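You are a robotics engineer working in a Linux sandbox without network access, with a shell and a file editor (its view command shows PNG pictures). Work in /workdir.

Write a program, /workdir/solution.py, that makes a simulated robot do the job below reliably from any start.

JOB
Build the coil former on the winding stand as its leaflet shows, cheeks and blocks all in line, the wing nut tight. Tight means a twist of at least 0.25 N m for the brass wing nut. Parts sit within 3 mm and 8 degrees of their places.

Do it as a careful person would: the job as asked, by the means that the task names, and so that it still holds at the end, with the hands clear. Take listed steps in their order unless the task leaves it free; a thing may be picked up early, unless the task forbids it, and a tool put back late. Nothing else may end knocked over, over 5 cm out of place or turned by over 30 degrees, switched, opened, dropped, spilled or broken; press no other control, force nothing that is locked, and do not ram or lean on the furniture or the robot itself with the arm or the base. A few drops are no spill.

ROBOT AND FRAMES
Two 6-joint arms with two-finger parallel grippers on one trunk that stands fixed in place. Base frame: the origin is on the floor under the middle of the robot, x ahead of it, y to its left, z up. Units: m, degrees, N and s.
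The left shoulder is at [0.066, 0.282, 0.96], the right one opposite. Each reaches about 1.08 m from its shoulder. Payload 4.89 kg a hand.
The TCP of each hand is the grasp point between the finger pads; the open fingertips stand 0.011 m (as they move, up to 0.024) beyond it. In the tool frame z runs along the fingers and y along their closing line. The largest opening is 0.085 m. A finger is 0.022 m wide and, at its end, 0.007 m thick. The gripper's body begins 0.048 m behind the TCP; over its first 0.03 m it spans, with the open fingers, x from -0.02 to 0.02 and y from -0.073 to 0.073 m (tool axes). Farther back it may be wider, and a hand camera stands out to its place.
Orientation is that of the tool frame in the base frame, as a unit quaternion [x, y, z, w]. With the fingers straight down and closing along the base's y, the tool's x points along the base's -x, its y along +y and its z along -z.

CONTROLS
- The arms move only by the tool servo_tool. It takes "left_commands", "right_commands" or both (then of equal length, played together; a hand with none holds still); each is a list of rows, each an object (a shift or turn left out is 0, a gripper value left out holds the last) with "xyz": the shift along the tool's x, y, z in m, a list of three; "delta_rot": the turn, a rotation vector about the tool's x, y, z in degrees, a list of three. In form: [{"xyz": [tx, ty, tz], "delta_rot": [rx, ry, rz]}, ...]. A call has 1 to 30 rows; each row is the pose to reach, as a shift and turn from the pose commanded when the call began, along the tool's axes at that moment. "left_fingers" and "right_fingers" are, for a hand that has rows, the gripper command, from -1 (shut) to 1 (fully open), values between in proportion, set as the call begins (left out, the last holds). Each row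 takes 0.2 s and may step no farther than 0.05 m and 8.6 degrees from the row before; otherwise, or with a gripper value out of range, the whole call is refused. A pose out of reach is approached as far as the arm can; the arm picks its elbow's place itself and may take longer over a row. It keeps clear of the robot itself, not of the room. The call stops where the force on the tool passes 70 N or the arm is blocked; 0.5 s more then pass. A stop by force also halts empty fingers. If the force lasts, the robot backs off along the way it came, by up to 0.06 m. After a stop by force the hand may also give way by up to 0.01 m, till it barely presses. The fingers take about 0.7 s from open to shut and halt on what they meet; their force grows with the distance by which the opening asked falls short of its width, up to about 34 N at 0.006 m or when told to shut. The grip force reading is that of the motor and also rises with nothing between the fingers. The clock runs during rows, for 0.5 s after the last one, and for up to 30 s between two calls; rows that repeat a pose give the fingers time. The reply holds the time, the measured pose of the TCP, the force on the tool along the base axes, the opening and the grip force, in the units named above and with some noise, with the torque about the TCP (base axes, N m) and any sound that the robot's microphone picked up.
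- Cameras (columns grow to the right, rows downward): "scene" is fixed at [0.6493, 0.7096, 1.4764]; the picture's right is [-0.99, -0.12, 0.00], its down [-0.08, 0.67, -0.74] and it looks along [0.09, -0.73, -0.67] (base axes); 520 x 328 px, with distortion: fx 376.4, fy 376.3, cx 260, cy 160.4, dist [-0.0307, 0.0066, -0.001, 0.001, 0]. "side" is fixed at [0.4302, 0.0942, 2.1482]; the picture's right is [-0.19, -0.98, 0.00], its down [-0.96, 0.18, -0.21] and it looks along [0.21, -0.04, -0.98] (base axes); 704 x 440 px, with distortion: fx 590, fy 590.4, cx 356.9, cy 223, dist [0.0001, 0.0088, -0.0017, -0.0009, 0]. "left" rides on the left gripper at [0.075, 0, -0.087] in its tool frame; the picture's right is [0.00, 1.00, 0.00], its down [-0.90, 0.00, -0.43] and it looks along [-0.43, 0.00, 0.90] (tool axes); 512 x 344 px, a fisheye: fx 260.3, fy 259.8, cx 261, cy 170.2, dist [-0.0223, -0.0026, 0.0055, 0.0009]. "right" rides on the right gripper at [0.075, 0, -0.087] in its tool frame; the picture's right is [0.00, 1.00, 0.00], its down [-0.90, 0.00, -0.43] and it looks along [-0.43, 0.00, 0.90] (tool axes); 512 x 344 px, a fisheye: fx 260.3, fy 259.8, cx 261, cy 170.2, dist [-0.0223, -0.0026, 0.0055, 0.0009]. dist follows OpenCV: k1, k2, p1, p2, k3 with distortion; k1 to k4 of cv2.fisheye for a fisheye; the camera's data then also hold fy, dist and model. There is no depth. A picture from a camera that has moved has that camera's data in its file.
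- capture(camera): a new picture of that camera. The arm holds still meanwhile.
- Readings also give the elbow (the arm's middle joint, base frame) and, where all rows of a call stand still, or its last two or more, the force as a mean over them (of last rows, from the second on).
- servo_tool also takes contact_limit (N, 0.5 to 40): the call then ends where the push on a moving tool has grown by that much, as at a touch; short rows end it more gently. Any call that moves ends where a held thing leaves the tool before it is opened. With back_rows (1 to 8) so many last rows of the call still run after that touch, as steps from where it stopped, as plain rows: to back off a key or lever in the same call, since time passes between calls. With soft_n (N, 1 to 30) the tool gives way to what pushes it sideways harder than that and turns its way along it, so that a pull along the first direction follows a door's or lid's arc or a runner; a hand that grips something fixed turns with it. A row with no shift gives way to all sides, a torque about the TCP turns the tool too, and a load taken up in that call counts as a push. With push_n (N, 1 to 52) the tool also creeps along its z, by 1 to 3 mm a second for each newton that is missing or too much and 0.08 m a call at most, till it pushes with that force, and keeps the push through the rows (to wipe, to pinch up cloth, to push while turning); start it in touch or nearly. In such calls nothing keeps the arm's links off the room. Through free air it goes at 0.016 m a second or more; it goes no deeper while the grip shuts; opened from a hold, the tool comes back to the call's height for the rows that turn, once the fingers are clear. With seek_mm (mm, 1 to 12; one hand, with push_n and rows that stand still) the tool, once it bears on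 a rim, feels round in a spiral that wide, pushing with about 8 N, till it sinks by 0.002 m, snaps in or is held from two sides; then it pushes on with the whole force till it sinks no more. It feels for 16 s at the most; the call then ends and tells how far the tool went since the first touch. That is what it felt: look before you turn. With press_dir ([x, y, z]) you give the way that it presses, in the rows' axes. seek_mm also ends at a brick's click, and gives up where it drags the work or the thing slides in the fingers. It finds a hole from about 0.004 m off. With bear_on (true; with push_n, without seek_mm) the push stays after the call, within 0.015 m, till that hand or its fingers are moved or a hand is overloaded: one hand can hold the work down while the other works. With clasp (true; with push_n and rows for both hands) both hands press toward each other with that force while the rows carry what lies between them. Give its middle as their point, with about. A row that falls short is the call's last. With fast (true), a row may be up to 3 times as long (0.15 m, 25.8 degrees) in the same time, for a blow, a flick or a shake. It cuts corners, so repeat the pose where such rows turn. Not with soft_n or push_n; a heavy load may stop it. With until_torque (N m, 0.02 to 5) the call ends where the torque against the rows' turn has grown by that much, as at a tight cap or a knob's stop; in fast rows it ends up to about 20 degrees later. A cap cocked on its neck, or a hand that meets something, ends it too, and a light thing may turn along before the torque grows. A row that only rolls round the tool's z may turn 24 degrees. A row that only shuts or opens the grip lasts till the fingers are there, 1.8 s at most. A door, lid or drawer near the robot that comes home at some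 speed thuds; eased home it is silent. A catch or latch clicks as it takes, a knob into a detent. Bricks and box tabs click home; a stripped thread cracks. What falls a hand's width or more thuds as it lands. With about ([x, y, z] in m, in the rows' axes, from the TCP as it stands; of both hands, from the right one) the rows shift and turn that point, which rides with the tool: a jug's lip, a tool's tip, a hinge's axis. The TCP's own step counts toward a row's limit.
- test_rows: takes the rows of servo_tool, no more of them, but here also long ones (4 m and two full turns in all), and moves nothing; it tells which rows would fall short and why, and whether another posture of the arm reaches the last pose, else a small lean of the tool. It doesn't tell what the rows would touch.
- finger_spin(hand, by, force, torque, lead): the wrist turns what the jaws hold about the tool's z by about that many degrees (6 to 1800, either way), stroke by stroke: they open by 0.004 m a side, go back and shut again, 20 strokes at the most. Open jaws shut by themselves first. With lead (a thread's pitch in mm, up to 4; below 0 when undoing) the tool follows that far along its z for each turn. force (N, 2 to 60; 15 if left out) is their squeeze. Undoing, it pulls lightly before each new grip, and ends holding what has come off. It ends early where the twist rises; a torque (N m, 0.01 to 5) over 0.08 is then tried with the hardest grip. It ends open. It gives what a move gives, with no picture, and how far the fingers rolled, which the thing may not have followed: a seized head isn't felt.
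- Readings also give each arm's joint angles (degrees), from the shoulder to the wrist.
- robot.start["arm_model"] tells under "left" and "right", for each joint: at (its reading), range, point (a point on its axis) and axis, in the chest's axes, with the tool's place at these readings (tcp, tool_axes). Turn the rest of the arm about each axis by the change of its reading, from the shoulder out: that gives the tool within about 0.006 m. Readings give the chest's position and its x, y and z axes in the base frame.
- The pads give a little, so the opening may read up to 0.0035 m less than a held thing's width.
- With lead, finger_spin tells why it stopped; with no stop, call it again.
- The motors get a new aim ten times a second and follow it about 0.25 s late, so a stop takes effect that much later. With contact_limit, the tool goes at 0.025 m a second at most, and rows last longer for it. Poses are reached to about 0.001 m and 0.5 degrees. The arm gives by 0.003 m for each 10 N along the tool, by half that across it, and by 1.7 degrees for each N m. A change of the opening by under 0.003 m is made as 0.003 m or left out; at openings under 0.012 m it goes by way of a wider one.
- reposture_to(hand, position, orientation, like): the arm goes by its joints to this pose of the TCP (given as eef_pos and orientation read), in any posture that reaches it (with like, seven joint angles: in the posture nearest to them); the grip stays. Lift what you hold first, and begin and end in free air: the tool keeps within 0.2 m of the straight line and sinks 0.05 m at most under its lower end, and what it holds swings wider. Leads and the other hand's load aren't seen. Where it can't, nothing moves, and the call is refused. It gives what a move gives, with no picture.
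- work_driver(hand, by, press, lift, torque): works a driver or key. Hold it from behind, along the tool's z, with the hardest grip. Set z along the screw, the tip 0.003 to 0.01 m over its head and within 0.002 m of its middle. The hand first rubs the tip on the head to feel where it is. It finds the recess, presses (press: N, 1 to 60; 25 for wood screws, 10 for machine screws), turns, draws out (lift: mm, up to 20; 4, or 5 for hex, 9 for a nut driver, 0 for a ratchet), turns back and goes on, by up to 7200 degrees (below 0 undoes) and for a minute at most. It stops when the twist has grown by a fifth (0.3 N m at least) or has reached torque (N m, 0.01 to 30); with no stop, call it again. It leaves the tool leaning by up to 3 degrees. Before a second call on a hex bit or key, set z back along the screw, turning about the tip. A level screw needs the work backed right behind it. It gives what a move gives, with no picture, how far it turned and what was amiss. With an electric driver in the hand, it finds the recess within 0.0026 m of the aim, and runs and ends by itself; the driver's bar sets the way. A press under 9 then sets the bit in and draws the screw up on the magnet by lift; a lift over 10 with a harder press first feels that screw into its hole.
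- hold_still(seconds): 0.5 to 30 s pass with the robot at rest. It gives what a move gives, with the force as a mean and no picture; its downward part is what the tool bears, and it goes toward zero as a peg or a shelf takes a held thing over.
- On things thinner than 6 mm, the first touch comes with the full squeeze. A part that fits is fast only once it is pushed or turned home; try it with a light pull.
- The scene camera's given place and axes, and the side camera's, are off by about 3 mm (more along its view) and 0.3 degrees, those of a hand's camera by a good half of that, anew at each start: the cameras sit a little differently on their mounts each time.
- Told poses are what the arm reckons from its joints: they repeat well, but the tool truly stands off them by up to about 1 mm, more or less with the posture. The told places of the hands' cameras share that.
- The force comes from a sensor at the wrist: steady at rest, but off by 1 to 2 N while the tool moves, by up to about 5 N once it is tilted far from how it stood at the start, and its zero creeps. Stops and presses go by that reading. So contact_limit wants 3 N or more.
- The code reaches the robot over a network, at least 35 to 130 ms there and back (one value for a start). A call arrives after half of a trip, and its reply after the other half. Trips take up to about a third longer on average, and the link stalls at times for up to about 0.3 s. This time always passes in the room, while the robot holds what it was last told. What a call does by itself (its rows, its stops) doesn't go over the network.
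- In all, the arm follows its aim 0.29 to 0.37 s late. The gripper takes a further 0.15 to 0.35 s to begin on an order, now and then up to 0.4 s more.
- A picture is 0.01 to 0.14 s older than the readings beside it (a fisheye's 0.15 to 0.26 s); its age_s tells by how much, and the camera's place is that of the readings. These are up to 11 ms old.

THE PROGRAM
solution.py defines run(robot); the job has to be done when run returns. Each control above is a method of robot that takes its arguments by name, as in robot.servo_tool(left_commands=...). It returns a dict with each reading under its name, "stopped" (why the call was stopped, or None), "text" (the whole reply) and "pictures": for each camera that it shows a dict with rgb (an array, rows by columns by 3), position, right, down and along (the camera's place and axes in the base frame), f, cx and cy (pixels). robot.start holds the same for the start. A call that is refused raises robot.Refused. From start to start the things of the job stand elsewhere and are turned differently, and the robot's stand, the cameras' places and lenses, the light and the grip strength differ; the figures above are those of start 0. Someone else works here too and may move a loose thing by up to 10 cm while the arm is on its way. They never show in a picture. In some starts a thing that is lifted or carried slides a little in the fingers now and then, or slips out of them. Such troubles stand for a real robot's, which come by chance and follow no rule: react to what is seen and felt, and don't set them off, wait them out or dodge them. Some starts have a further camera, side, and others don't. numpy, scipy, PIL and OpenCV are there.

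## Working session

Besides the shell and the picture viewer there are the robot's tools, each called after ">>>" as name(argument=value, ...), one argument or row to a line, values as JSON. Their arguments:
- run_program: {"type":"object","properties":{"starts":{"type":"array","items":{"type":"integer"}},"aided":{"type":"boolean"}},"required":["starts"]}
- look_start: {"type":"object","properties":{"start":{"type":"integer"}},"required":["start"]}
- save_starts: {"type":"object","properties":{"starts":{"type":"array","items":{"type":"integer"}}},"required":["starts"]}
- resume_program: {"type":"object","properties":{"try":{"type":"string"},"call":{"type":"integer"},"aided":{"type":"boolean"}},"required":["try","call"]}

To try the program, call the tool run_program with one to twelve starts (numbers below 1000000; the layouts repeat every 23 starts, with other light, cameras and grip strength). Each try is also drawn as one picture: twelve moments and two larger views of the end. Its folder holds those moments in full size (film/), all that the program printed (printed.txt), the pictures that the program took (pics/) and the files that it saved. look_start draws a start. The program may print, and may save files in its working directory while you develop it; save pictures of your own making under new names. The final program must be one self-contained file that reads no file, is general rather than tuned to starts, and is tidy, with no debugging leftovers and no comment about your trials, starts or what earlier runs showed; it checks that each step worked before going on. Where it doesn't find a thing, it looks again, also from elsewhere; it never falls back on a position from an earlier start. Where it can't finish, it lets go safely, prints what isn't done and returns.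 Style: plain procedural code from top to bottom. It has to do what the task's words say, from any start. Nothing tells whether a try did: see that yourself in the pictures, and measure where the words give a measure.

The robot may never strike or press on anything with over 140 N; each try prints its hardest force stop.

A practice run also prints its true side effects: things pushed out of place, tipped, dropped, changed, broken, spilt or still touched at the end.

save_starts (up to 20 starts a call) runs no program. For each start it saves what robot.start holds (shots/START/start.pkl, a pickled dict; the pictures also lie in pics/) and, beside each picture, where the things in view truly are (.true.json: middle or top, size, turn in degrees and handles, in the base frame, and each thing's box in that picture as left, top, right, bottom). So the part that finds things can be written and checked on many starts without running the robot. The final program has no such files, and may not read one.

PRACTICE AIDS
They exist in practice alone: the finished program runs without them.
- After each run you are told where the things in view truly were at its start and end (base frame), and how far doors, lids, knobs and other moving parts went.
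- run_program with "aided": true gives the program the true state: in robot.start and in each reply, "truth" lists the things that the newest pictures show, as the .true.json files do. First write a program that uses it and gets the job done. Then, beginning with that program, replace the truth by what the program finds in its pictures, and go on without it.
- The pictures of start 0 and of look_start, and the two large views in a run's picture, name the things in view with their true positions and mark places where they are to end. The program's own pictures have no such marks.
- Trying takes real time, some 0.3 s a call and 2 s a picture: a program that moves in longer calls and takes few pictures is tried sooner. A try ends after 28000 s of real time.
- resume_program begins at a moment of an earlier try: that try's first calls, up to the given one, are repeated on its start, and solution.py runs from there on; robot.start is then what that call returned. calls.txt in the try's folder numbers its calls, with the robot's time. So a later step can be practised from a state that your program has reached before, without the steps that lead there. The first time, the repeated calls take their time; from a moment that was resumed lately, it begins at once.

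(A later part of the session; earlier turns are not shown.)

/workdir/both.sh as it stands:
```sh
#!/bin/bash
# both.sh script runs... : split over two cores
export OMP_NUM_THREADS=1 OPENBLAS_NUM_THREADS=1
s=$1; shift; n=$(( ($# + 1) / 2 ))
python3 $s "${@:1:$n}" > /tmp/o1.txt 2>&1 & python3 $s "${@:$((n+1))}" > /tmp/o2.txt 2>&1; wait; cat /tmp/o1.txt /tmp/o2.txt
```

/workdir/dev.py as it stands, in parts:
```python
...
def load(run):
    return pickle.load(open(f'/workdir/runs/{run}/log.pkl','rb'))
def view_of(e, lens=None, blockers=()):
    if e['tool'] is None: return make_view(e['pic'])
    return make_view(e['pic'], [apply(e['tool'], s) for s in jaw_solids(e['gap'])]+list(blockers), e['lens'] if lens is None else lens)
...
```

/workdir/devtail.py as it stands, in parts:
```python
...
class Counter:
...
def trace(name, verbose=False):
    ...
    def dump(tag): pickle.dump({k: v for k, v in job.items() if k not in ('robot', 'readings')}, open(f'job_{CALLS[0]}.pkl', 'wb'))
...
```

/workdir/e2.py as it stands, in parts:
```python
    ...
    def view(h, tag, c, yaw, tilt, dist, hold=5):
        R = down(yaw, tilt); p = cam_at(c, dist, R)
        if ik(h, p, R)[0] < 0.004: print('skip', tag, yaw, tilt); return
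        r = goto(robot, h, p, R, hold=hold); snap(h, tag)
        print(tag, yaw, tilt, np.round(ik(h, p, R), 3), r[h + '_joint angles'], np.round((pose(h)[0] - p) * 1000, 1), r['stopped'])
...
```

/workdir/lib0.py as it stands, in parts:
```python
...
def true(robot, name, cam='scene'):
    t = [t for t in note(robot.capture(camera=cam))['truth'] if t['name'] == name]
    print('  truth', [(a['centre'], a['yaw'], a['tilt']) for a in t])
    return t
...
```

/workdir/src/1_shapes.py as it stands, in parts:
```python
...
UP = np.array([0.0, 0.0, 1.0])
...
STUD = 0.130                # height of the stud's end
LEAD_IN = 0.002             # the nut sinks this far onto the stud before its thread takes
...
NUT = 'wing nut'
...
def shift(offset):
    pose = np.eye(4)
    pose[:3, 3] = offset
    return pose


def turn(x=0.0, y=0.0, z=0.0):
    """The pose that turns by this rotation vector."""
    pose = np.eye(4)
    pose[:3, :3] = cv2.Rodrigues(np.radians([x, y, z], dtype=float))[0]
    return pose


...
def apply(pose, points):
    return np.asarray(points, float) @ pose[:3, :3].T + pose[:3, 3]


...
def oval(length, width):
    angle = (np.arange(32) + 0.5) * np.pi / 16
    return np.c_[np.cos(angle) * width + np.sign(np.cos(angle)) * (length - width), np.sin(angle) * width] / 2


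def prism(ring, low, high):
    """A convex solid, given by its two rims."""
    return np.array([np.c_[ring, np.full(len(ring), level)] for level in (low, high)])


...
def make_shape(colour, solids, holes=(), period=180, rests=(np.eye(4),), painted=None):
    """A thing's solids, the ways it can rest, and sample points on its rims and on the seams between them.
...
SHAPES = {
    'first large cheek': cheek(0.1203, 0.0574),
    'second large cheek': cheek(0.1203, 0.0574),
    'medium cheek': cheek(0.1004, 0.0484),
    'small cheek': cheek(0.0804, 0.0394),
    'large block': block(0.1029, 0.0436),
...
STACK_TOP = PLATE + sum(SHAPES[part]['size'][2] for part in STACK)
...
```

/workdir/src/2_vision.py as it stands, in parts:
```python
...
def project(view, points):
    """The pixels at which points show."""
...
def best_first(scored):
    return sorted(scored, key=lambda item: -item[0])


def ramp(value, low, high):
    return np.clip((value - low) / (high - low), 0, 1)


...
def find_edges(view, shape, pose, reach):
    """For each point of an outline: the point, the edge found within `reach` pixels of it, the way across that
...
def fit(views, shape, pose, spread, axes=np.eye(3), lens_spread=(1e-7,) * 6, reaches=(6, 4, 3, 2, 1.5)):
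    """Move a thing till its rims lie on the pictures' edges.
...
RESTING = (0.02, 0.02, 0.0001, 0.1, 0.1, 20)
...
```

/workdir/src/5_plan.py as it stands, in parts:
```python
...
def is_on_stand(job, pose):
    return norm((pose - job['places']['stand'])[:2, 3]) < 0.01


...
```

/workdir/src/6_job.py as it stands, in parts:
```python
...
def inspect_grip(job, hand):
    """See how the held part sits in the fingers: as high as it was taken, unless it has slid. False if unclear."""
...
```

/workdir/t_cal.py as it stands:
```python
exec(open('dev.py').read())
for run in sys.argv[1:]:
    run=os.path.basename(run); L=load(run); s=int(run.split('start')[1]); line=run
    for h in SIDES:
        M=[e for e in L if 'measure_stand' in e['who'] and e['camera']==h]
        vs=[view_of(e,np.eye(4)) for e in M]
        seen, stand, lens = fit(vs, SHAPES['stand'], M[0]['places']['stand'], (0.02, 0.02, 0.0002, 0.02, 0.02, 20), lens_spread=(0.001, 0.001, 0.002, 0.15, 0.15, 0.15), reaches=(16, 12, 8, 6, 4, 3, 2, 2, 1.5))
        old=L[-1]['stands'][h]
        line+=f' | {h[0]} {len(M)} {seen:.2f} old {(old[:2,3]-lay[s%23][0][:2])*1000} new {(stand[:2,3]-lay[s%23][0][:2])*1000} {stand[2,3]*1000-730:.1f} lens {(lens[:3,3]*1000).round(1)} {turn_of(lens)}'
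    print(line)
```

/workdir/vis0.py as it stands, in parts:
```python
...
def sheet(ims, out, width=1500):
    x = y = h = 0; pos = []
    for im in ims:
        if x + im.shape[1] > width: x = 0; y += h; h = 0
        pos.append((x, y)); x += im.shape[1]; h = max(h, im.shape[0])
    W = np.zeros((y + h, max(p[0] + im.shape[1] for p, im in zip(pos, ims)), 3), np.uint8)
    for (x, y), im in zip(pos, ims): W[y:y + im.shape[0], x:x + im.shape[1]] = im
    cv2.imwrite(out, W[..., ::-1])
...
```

```bash
cd /workdir && time ./both.sh t_cal.py runs/018_* runs/016_*
```

```text
018_start2301 | l 6 0.73 old [-1.26  4.1 ] new [-1.27  4.13] 0.4 lens [ 1.6 -0.6  4.8] [-0.33  0.18  0.34] | r 6 0.78 old [-0.98  3.73] new [-0.98  3.73] 0.6 lens [-1.2  0.9  4.5] [-0.24  0.02 -0.37]
018_start2302 | l 6 0.81 old [-5.31  0.81] new [-5.32  0.83] 0.3 lens [ 0.5 -1.5 -1. ] [-0.22  0.29 -0.15] | r 6 0.79 old [-5.49  0.18] new [-5.5   0.15] 0.6 lens [-0.9  0.3  0. ] [-0.26  0.25 -0.08]
018_start2304 | l 6 0.82 old [-1.17  0.06] new [-1.18  0.08] 0.5 lens [ 0.4 -0.7 -3.7] [-0.29 -0.01  0.06] | r 6 0.79 old [-0.92 -0.64] new [-0.93 -0.66] 1.2 lens [-0.2 -0.3  3.8] [-0.48  0.09  0.05]
018_start2305 | l 6 0.76 old [-1.81 -0.84] new [-1.81 -0.84] 0.3 lens [-0.5  0.1  2.8] [-0.17  0.15  0.23] | r 6 0.78 old [-1.95 -0.27] new [-1.96 -0.26] 0.5 lens [-0.1  2.3 -2. ] [-0.34  0.05  0.07]
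018_start2307 | l 6 0.78 old [ 2.14 -3.49] new [ 2.12 -3.5 ] -0.0 lens [ 1.3 -0.6  0.5] [-0.1   0.14  0.05] | r 6 0.80 old [ 2.19 -3.14] new [ 2.19 -3.1 ] 0.2 lens [-0.9  2.1  0.8] [-0.03  0.11 -0.23]
018_start2308 | l 6 0.79 old [-1.67  5.46] new [-1.68  5.44] 0.2 lens [ 0.9 -0.5  2.4] [-0.27  0.2  -0.02] | r 6 0.78 old [-0.95  5.96] new [-0.97  5.93] 0.1 lens [ 0.5 -1.3  0.6] [-0.36 -0.02  0.2 ]
018_start2309 | l 6 0.65 old [-1.33  0.69] new [-1.36  0.69] 0.6 lens [ 1.1 -1.  -2.1] [-0.28  0.21  0.18] | r 6 0.79 old [-1.29  0.22] new [-1.3   0.21] 0.5 lens [0.5 1.2 2.1] [-0.12 -0.05  0.06]
018_start2310 | l 6 0.76 old [ 2.93 -2.32] new [ 2.93 -2.26] 0.3 lens [ 1.7 -0.3  0.7] [-0.06  0.13  0.25] | r 6 0.79 old [ 3.33 -3.39] new [ 3.33 -3.38] 0.9 lens [-0.3  0.7  3.6] [-0.42  0.18  0.06]
018_start2311 | l 6 0.79 old [-1.78 -2.37] new [-1.84 -2.35] -0.3 lens [-1.1  0.2  2.7] [-0.04  0.37 -0.23] | r 6 0.77 old [-0.38 -3.21] new [-0.39 -3.18] -0.1 lens [-2.8 -1.1  1.8] [-0.21 -0.1  -0.09]
018_start2312 | l 6 0.77 old [-1.67  3.63] new [-1.68  3.62] 0.2 lens [-0.4 -1.4  2.3] [-0.13  0.29 -0.3 ] | r 6 0.82 old [-1.38  3.99] new [-1.4   4.01] 0.2 lens [-2.   0.7  3.3] [-0.14  0.02  0.1 ]
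018_start2313 | l 6 0.82 old [ 0.43 -2.73] new [ 0.39 -2.72] 0.2 lens [ 0.7 -1.4  3. ] [-0.12  0.15  0.4 ] | r 6 0.75 old [-1.36 -1.99] new [-1.36 -1.96] 0.4 lens [-1.6  1.  -0.2] [-0.14 -0.01  0.43]
018_start2314 | l 6 0.65 old [-1.31 -4.29] new [-1.28 -4.37] 0.5 lens [ 1.3 -1.6 -0.7] [-0.34 -0.07  0.25] | r 6 0.71 old [-1.03 -4.53] new [-1.02 -4.52] 0.8 lens [-0.7 -0.5  2.7] [-0.23  0.04  0.  ]
016_start1 | l 6 0.81 old [-0.68  3.5 ] new [-0.69  3.51] 0.3 lens [ 0.8 -1.1 -1.3] [-0.24  0.07 -0.21] | r 6 0.82 old [-1.43  3.4 ] new [-1.44  3.41] -0.0 lens [-0.2  1.4  3.1] [ 0.07 -0.09  0.09]
016_start2 | l 6 0.72 old [-5.52 -1.11] new [-5.53 -1.13] 0.4 lens [-0.9 -1.7 -1.6] [-0.28  0.18 -0.28] | r 6 0.70 old [-6.08 -0.29] new [-6.09 -0.29] 0.7 lens [0.4 0.6 5.1] [-0.09 -0.   -0.05]
016_start5 | l 6 0.85 old [-1.9  -1.21] new [-1.93 -1.21] -0.1 lens [ 0.8  0.1 -4.5] [0.22 0.12 0.01] | r 6 0.78 old [-1.86 -0.07] new [-1.87 -0.05] -0.0 lens [-0.2  1.3 -1.1] [-0.21 -0.07  0.11]
016_start7 | l 6 0.83 old [ 2.58 -2.6 ] new [ 2.56 -2.58] 0.3 lens [-0.9  1.2  2.1] [-0.31  0.21  0.18] | r 6 0.73 old [ 2.79 -2.51] new [ 2.78 -2.51] 0.7 lens [-0.6 -0.6 -0.3] [ 0.05 -0.21  0.11]
016_start8 | l 6 0.79 old [-0.79  6.94] new [-0.79  6.9 ] 0.3 lens [-0.1  0.1 -1.9] [-0.13  0.01  0.04] | r 6 0.79 old [-1.24  6.89] new [-1.23  6.83] 0.5 lens [ 0.4 -1.1  0.4] [-0.15 -0.1   0.21]
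016_start9 | l 6 0.81 old [-1.39  0.12] new [-1.41  0.14] -0.2 lens [ 1.4 -1.3 -1.8] [-0.14  0.3  -0.15] | r 6 0.79 old [-1.31 -0.24] new [-1.32 -0.21] -0.5 lens [-1.9  3.2 -2. ] [-0.26 -0.13  0.06]
real	0m4.265s
user	0m8.146s
sys	0m0.205s
```

```bash
cd /workdir && cat > t_insp.py <<'EOF'
exec(open('dev.py').read())
np.set_printoptions(precision=1)
for run in sys.argv[1:]:
    run=os.path.basename(run); L=load(run)
    old=[l.strip() for l in open(f'runs/{run}/trace.txt') if ' lean ' in l and 'seen' in l]
    k=0
    for e in L:
        if 'inspect_grip' in e['who']:
            v=view_of(e); look=lambda job,h:v; tool_of=lambda job,h:e['tool']; out=[]; say=lambda *a: out.append(' '.join(map(str,a)))
            job={'held':e['held']}; ok=inspect_grip(job,e['camera'])
            first=float(out[0].split('seen ')[1].split()[0])
            if first<0.75: print(run,out[0],' || OLD',old[k].split(':')[1] if k<len(old) else '')
            k+=1
EOF
./both.sh t_insp.py runs/018_* runs/016_*; python3 - <<'EOF'
import json,glob
for s in (3,20):
    for f in glob.glob(f'/workdir/shots/{s}/pics/*.true.json'):
        d=json.load(open(f)); d=d if isinstance(d,list) else d.get('things',d)
        print(s,f[-20:],[(t['name'],t.get('centre')) for t in d if 'spool' in t['name'] or 'stand' in t['name'] or 'leaf' in t['name']])
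EOF
```

```text
018_start2301   second large cheek left lean -30: seen 0.71 0.98 change [ 1.2 -0.4 -0.8] [-0.3 -0.2  0.4] y [-0.2]  || OLD  seen 0.74 0.97 change [ 1.2 -0.4 -0.8] [-0.3 -0.2  0.4] y [-0.2]
018_start2301   second large cheek left lean -30: seen 0.49 0.94 change [-2.6 -0.1  3.3] [-0.1  0.  -0.3] y [-0.3]  || OLD  seen 0.52 0.96 change [-2.6 -0.1  3.3] [-0.1  0.1 -0.3] y [-0.3]
018_start2302   wing nut right lean -50: seen 0.53 0.61 change [-0.2  1.9 -0.2] [-0.1 -0.   0.1] y [1.6]  || OLD  seen 0.70 0.78 change [-0.2  1.9 -0.2] [-0.1 -0.   0.1] y [1.6]
018_start2304   second large cheek left lean 30: seen 0.74 0.91 change [0.2 0.6 0.8] [-0.4 -0.3  0.5] y [0.3]  || OLD  seen 0.75 0.89 change [0.2 0.6 0.8] [-0.4 -0.3  0.6] y [0.3]
018_start2304   wing nut right lean -50: seen 0.61 0.69 change [0.1 0.5 0.2] [-0.1  0.   0. ] y [0.6]  || OLD  seen 0.73 0.81 change [0.1 0.5 0.2] [-0.1  0.   0. ] y [0.6]
018_start2305   first large cheek left lean -30: seen 0.66 0.98 change [-0.4 -0.2  2.4] [ 0.3 -0.  -0.1] y [0.]  || OLD  seen 0.69 0.99 change [-0.4 -0.2  2.3] [ 0.3 -0.  -0.1] y [0.]
018_start2305   large block right lean -30: seen 0.49 0.97 change [-2.3  0.4  4.1] [-0.  -2.6 -0.1] y [0.4]  || OLD  seen 0.49 0.97 change [-2.3  0.4  4.1] [-0.  -2.6 -0.1] y [0.4]
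018_start2305   second large cheek left lean -30: seen 0.61 0.98 change [-0.6 -0.2  2.5] [-0.  -0.4  0.2] y [-0.3]  || OLD  seen 0.59 0.98 change [-0.6 -0.2  2.5] [-0.1 -0.2  0.1] y [-0.3]
018_start2305   second large cheek left lean -30: seen 0.47 0.95 change [-2.4 -0.1  4.4] [-0.3 -0.   0.1] y [-0.4]  || OLD  seen 0.47 0.97 change [-2.3 -0.1  4.4] [-0.3 -0.1  0.1] y [-0.4]
018_start2305   medium cheek left lean -30: seen 0.67 0.97 change [-1.2  0.2  1. ] [-0.2  0.5  0.2] y [-0.]  || OLD  seen 0.73 0.97 change [-1.2  0.2  1. ] [-0.2  0.6  0.3] y [-0.]
018_start2305   small cheek left lean -30: seen 0.74 0.97 change [-0.6 -0.4  1.4] [-0.  -0.7 -0.1] y [-0.1]  || OLD  seen 0.68 0.96 change [-0.6 -0.4  1.5] [-0.  -1.2 -0.1] y [-0.1]
018_start2305   wing nut right lean -50: seen 0.67 0.75 change [0.3 1.2 0.4] [ 0.1 -0.1 -0.1] y [0.6]  || OLD  seen 0.76 0.76 change [0.3 1.2 0.4] [ 0.1 -0.  -0.1] y [0.5]
018_start2307   wing nut right lean -50: seen 0.59 0.67 change [-0.3 -0.1 -0.3] [ 0.2  0.1 -0.2] y [-0.2]  || OLD  seen 0.70 0.78 change [-0.3 -0.1 -0.3] [ 0.2  0.  -0.2] y [-0.1]
018_start2308   wing nut right lean -50: seen 0.64 0.72 change [0.1 0.1 0.1] [-0.  -0.3 -0. ] y [0.3]  || OLD  seen 0.76 0.76 change [0.1 0.1 0.1] [-0.  -0.3  0. ] y [0.3]
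018_start2309   second large cheek left lean 30: seen 0.48 0.86 change [1.  0.2 1.6] [ 0.  -0.1  0.5] y [0.2]  || OLD  seen 0.59 0.85 change [1.  0.2 1.6] [ 0.  -0.1  0.5] y [0.2]
018_start2309   wing nut right lean -50: seen 0.54 0.62 change [-0.   0.3 -0. ] [ 0.3  0.1 -0.3] y [0.5]  || OLD  seen 0.72 0.80 change [-0.   0.3 -0. ] [ 0.3  0.1 -0.3] y [0.5]
018_start2310   first large cheek left lean -30: seen 0.59 0.99 change [-1.2 -0.6  1.7] [-0.1 -0.3 -0. ] y [-0.7]  || OLD  seen 0.65 0.99 change [-1.2 -0.6  1.7] [-0.2 -0.3 -0. ] y [-0.7]
018_start2310   second large cheek left lean 30: seen 0.73 0.88 change [ 0.7 -0.3  0.7] [ 0.1 -0.1  0. ] y [-0.2]  || OLD  seen 0.71 0.86 change [ 0.6 -0.3  0.8] [ 0.1 -0.2  0. ] y [-0.2]
018_start2310   small cheek left lean -10: seen 0.74 0.89 change [-0.6 -1.   2.7] [-0.1 -0.8  0.1] y [-0.7]  || OLD  seen 0.78 0.78 change [ 1.4 -0.7  0.2] [-0.3  0.6  1.5] y [-0.5]
018_start2310   wing nut right lean -70: seen 0.68 0.76 change [0.4 0.3 1. ] [-0.6  0.3  0.3] y [-0.2]  || OLD  seen 0.76 0.76 change [0.4 0.3 1. ] [-0.6  0.3  0.3] y [-0.2]
018_start2311   wing nut right lean -50: seen 0.53 0.62 change [-5.3  0.5  3.5] [ -0.1 -15.6   0.4] y [0.5]  || OLD  seen 0.72 0.80 change [-0.4  0.1 -0.5] [-0.3 -0.   0.3] y [0.2]
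018_start2312   first large cheek left lean -30: seen 0.65 0.99 change [-0.8  0.6  1.3] [-0.1 -0.5  0.2] y [0.6]  || OLD  seen 0.72 0.98 change [-0.8  0.6  1.3] [-0.  -0.5  0.2] y [0.6]
018_start2312   second large cheek left lean 30: seen 0.13 0.89 change [2.9 0.5 6.3] [ 0.7  1.9 -0.2] y [0.1]  || OLD  seen 0.21 0.87 change [2.9 0.5 6.4] [ 0.7  1.9 -0.2] y [0.1]
018_start2312   medium cheek left lean -30: seen 0.26 1.00 change [-3.8  0.6  5.8] [-0.  -2.1 -0.2] y [0.6]  || OLD  seen 0.28 0.99 change [-3.8  0.6  5.8] [-0.  -2.1 -0.2] y [0.6]
018_start2312   wing nut right lean -50: seen 0.64 0.72 change [-0.5  0.  -0.6] [-0.2  0.   0.3] y [-0.]  || OLD  seen 0.74 0.82 change [-0.5  0.1 -0.6] [-0.2  0.   0.3] y [0.1]
018_start2313   second large cheek left lean 30: seen 0.57 0.92 change [0.9 0.5 0.9] [ 0.2 -0.2 -0.1] y [-0.1]  || OLD  seen 0.64 0.90 change [0.8 0.5 0.9] [ 0.2 -0.2 -0.1] y [-0.1]
018_start2313   wing nut right lean -50: seen 0.60 0.68 change [-3.3  0.3  1.7] [-0.3 -0.3  0.5] y [0.6]  || OLD  seen 0.73 0.81 change [-1.   0.2 -1.2] [-0.4 -0.1  0.4] y [0.5]
016_start1   wing nut left lean -50: seen 0.63 0.71 change [0.7 0.1 0.8] [-0.1  0.2  0.1] y [0.3]  || OLD  seen 0.76 0.76 change [0.7 0.1 0.8] [-0.1  0.2  0.1] y [0.3]
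016_start2   large block right lean -30: seen 0.35 0.93 change [-3.5  0.9  6.5] [ 0.  -2.7 -0.2] y [0.7]  || OLD  seen 0.41 0.97 change [-3.5  0.9  6.5] [ 0.1 -2.7 -0.2] y [0.7]
016_start5   first large cheek left lean -45: seen 0.20 0.91 change [ 6.5  0.5 -4.4] [ -3.3 -15.9  -2. ] y [-0.2]  || OLD  seen 0.23 0.92 change [ 6.5  0.7 -4.5] [ -3.4 -16.   -2.2] y [-0.1]
016_start7   second large cheek left lean -35: seen 0.66 0.95 change [-0.6 -0.4  1.3] [ 0.3 -0.8  0.4] y [0.2]  || OLD  seen 0.62 0.97 change [-0.6 -0.4  1.3] [ 0.3 -0.9  0.4] y [0.2]
016_start7   second large cheek left lean -36: seen 0.29 0.96 change [  6.9  -0.5 -10. ] [-0.5 21.4  0.1] y [-0.3]  || OLD  seen 0.12 0.98 change [  6.9  -0.5 -10. ] [-0.5 21.4  0.1] y [-0.3]
016_start7   medium cheek left lean -11: seen 0.68 0.86 change [0.6 0.4 0.4] [0.1 2.3 0.1] y [-0.1]  || OLD  seen 0.73 0.93 change [0.6 0.4 0.4] [0.1 2.3 0.1] y [-0.1]
016_start8   first large cheek right lean -35: seen 0.58 0.95 change [-1.2  0.   1.9] [ 0.1 -1.1 -0.4] y [0.]  || OLD  seen 0.59 0.95 change [-1.2  0.   1.9] [ 0.1 -1.1 -0.4] y [0.]
016_start8   medium cheek left lean -30: seen 0.51 0.95 change [-3.8 -0.2  5.3] [-0.3 -3.6  0.2] y [-0.1]  || OLD  seen 0.45 0.95 change [-3.8 -0.2  5.3] [-0.3 -3.6  0.1] y [-0.1]
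016_start9   first large cheek left lean -46: seen 0.59 0.98 change [ 4.6  0.2 -4.4] [-0.1 12.4 -0.2] y [0.2]  || OLD  seen 0.41 0.98 change [ 4.6  0.2 -4.4] [-0.1 12.4 -0.2] y [0.2]
3 s/000_side.true.json [('coil former leaflet', [0.533, 0.33, 0.863]), ('white wire spool', [0.93, 0.4, 0.763])]
3 /000_scene.true.json [('coil former leaflet', [0.533, 0.33, 0.863]), ('white wire spool', [0.93, 0.4, 0.763])]
3 /000_right.true.json [('coil former leaflet', [0.533, 0.33, 0.863]), ('white wire spool', [0.93, 0.4, 0.763])]
3 s/000_left.true.json [('coil former leaflet', [0.533, 0.33, 0.863]), ('white wire spool', [0.93, 0.4, 0.763])]
20 s/000_side.true.json [('coil former leaflet', [0.586, 0.37, 0.863])]
20 /000_scene.true.json [('coil former leaflet', [0.586, 0.37, 0.863])]
20 /000_right.true.json [('coil former leaflet', [0.586, 0.37, 0.863])]
20 s/000_left.true.json [('coil former leaflet', [0.586, 0.37, 0.863])]
```

```bash
cd /workdir && cat > t_nutview.py <<'EOF'
exec(open('dev.py').read())
def over(view, shape, pose, size=440, pad=8):
    P,E,n,d,c,w=find_edges(view,shape,pose,1.5); uv=project(view,P)
    good=d*ramp(abs(((uv-E)*n).sum(1)),1.3,.6)
    lo=(uv.min(0)-pad).astype(int).clip(0); hi=(uv.max(0)+pad).astype(int)
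    im=view['rgb'][lo[1]:hi[1],lo[0]:hi[0]].astype(np.uint8); sc=size/max(im.shape)
    im=cv2.resize(im,None,fx=sc,fy=sc,interpolation=cv2.INTER_CUBIC); raw=im.copy()
    for p,g,k in zip(uv,good,c):
        if k>0: cv2.circle(im,tuple(np.round((p-lo+.5)*sc-.5).astype(int).tolist()),2 if k>.5 else 1,(0,255,0) if g>.5 else (255,0,0),-1)
    return [raw,im]
if __name__=='__main__':
  ims=[]
  for run in sys.argv[1:]:
    L=load(run)
    for i,e in enumerate(L):
        if 'lower_onto_stud' in e['who']:
            v=view_of(e); n,held=e['held']; p=e['tool']@held; seat=e['stands'][e['camera']]@shift(UP*(STUD-LEAD_IN))
            seen,pose,_=fit([v],SHAPES[NUT],shift(UP*(seat-p)[2,3])@p,(0.003, 0.003, 0.0001, 2, 2, 2))
            ims+=over(v,SHAPES[NUT],pose)
            e2=L[i-2]; v=view_of(e2)
            if NUT in e2['places']:
                seen,pose,_=fit([v],SHAPES[NUT],e2['places'][NUT],RESTING); ims+=over(v,SHAPES[NUT],pose)
    for e in [e for e in L if 'see_on_stand' in e['who'] and 'fasten_nut' in e['who']][2:]:
        v=view_of(e); stand=e['stands'][e['camera']]
        fits = best_first([fit([v], SHAPES[NUT], stand @ shift(UP * height) @ turn(z=angle),(0.001, 0.001, 0.003, 0.3, 0.3, 10))[:2] for height in np.linspace(STACK_TOP,STUD, 3) for angle in range(0, 180, 15)])
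        ims+=over(v,SHAPES[NUT],fits[0][1])
  sheet(ims,'v/a.png',1800)
EOF
python3 t_nutview.py 018_start2311 018_start2304
```

```text
(no output)
```

View /workdir/v/a.png

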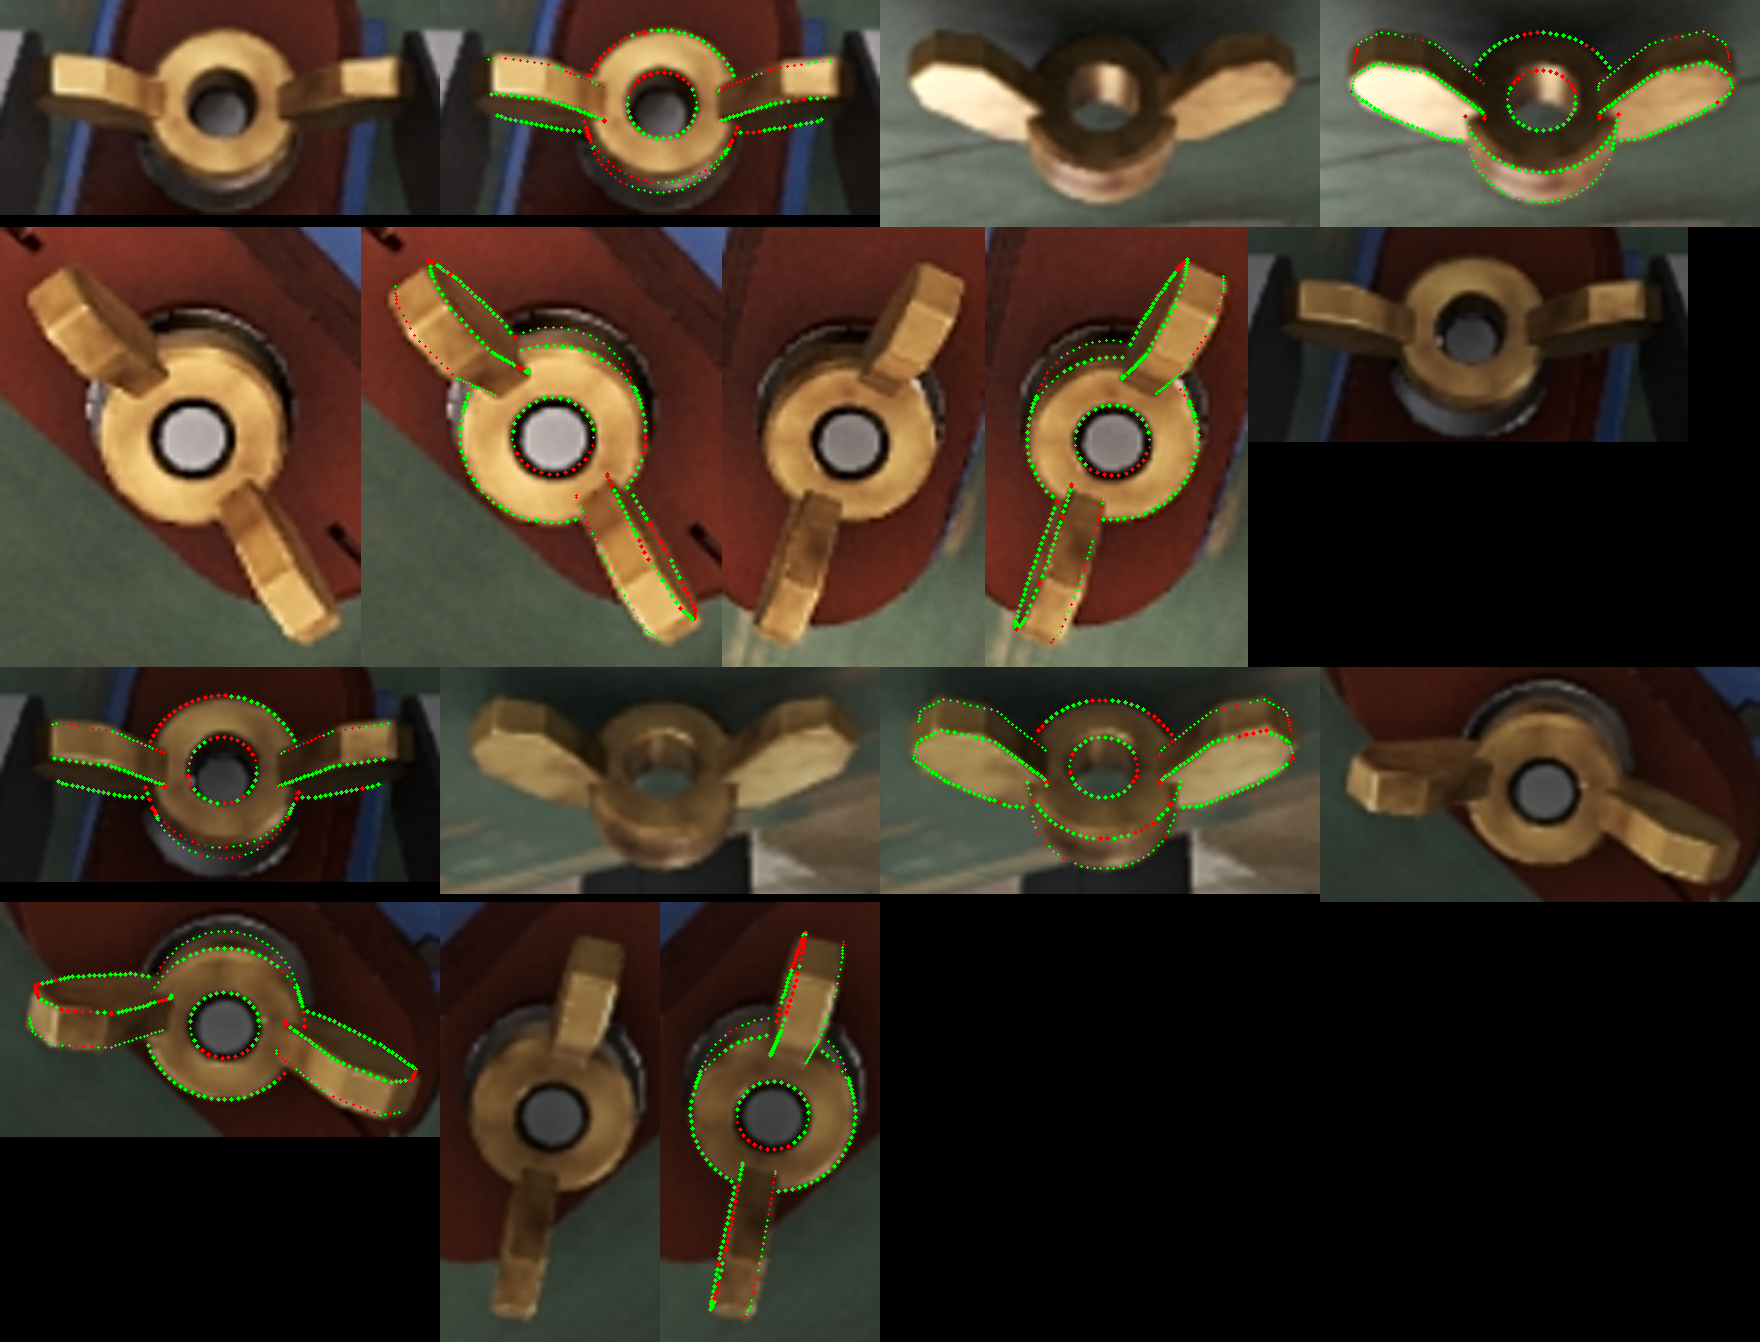

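```bash
cd /workdir && cat > t_nutfit3.py <<'EOF'
exec(open('dev.py').read())
D=[]
if not os.path.exists('nutviews.pkl'):
  for run in sorted(glob.glob('runs/018*')+glob.glob('runs/016*')+glob.glob('runs/015*')):
    run=os.path.basename(run); L=load(run)
    if run=='015_start4': continue
    for i,e in enumerate(L):
        v=None
        if 'inspect_grip' in e['who'] and e['held'][0]==NUT:
            v=view_of(e); D.append((run,i,'hand',v,e['tool']@e['held'][1],(0.003, 0.003, 0.0002, 1, 1, 2)))
        elif ('approach' in e['who']) and NUT in e['places'] and norm((e['places'][NUT]-e['tool'])[:3,3])<.08 and 'collar' in e['places'] and is_on_stand({'places':e['places']},e['places']['collar']):
            v=view_of(e); D.append((run,i,'bench',v,e['places'][NUT],(0.02,0.02,0.0002,2,2,20)))
        elif 'see_on_stand' in e['who'] and 'fasten_nut' in e['who']:
            v=view_of(e); stand=e['stands'][e['camera']]
            last=e['call']>L[-1]['call']-8 and run!='018_start2305'
            fits = best_first([fit([v], SHAPES[NUT], stand @ shift(UP * (STACK_TOP if last else STUD-LEAD_IN)) @ turn(z=angle),(0.001, 0.001, 0.0001, 0.3, 0.3, 10))[:2] for angle in range(0, 180, 15)])
            D.append((run,i,'stand',v,fits[0][1],(0.001,0.001,0.0001,.3,.3,10)))
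        if v: v.pop('colours')
  pickle.dump(D,open('nutviews.pkl','wb'))
D=pickle.load(open('nutviews.pkl','rb')); print(len(D))
def nut(p):
    outline=np.array([p[k] for k in p if k[0]=='o']).reshape(-1,2)/1000
    wing = apply(turn(x=90), prism(outline, -p['t']/2000, p['t']/2000))
    boss=prism(oval(p['D']/1000,p['D']/1000),p['z0']/1000,p['H']/1000); boss[0,:,:2]*=p['Db']/p['D']
    return make_shape('brass',[boss,wing,apply(turn(z=180),wing)],[prism(oval(p['d']/1000,p['d']/1000),0,p['H']/1000)])
p=dict(t=4.8,D=23,Db=23,H=12,d=10,z0=0)
for k,x in enumerate(np.ravel([[9, 2.4], [14.8, 3.4], [22.8, 11.6], [26.8, 19.3],[25.2, 24.7], [21.5, 27.7], [14.8, 24.4], [8.3, 12.3]])): p[f'o{k}']=float(x)
P=[fit([d[3]],SHAPES[NUT],d[4],d[5])[1] for d in D]
kinds=np.array([d[2] for d in D])
def score(p,show=False):
    s=nut(p); r=np.array([fit([d[3]],s,q,d[5],reaches=(3,2,1.5))[0] for d,q in zip(D,P)])
    if show: print({k:(r[kinds==k].mean().round(3),r[kinds==k].min().round(2)) for k in set(kinds)},{k:round(v,2) for k,v in p.items()},flush=True)
    return np.mean([r[kinds==k].mean() for k in set(kinds)])
best=score(p,True)
for step in (.5,.3,.2):
    for k in p:
        if k in('Db','z0'): continue
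        for sg in (1,-1):
            moved=False
            while True:
                q=dict(p); q[k]+=sg*step
                if k=='D': q['Db']=q['D']
                s=score(q)
                if s>best+.001: best,p,moved=s,q,True
                else: break
            if moved: break
    score(p,True)
EOF
time OMP_NUM_THREADS=1 timeout 570 python3 t_nutfit3.py
```

```text
86
{np.str_('bench'): (np.float64(0.719), np.float64(0.41)), np.str_('stand'): (np.float64(0.74), np.float64(0.64)), np.str_('hand'): (np.float64(0.622), np.float64(0.54))} {'t': 4.8, 'D': 23, 'Db': 23, 'H': 12, 'd': 10, 'z0': 0, 'o0': 9.0, 'o1': 2.4, 'o2': 14.8, 'o3': 3.4, 'o4': 22.8, 'o5': 11.6, 'o6': 26.8, 'o7': 19.3, 'o8': 25.2, 'o9': 24.7, 'o10': 21.5, 'o11': 27.7, 'o12': 14.8, 'o13': 24.4, 'o14': 8.3, 'o15': 12.3}
{np.str_('bench'): (np.float64(0.753), np.float64(0.43)), np.str_('stand'): (np.float64(0.848), np.float64(0.76)), np.str_('hand'): (np.float64(0.737), np.float64(0.64))} {'t': 5.3, 'D': 22.5, 'Db': 22.5, 'H': 12, 'd': 10.5, 'z0': 0, 'o0': 8.5, 'o1': 2.4, 'o2': 14.8, 'o3': 3.4, 'o4': 22.8, 'o5': 11.6, 'o6': 26.3, 'o7': 18.8, 'o8': 25.2, 'o9': 24.7, 'o10': 21.5, 'o11': 27.7, 'o12': 14.8, 'o13': 24.4, 'o14': 8.3, 'o15': 12.3}
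{np.str_('bench'): (np.float64(0.753), np.float64(0.43)), np.str_('stand'): (np.float64(0.848), np.float64(0.76)), np.str_('hand'): (np.float64(0.737), np.float64(0.64))} {'t': 5.3, 'D': 22.5, 'Db': 22.5, 'H': 12, 'd': 10.5, 'z0': 0, 'o0': 8.5, 'o1': 2.4, 'o2': 14.8, 'o3': 3.4, 'o4': 22.8, 'o5': 11.6, 'o6': 26.3, 'o7': 18.8, 'o8': 25.2, 'o9': 24.7, 'o10': 21.5, 'o11': 27.7, 'o12': 14.8, 'o13': 24.4, 'o14': 8.3, 'o15': 12.3}
{np.str_('bench'): (np.float64(0.753), np.float64(0.43)), np.str_('stand'): (np.float64(0.848), np.float64(0.76)), np.str_('hand'): (np.float64(0.737), np.float64(0.64))} {'t': 5.3, 'D': 22.5, 'Db': 22.5, 'H': 12, 'd': 10.5, 'z0': 0, 'o0': 8.5, 'o1': 2.4, 'o2': 14.8, 'o3': 3.4, 'o4': 22.8, 'o5': 11.6, 'o6': 26.3, 'o7': 18.8, 'o8': 25.2, 'o9': 24.7, 'o10': 21.5, 'o11': 27.7, 'o12': 14.8, 'o13': 24.4, 'o14': 8.3, 'o15': 12.3}
real	1m16.311s
user	1m15.690s
sys	0m0.536s
```

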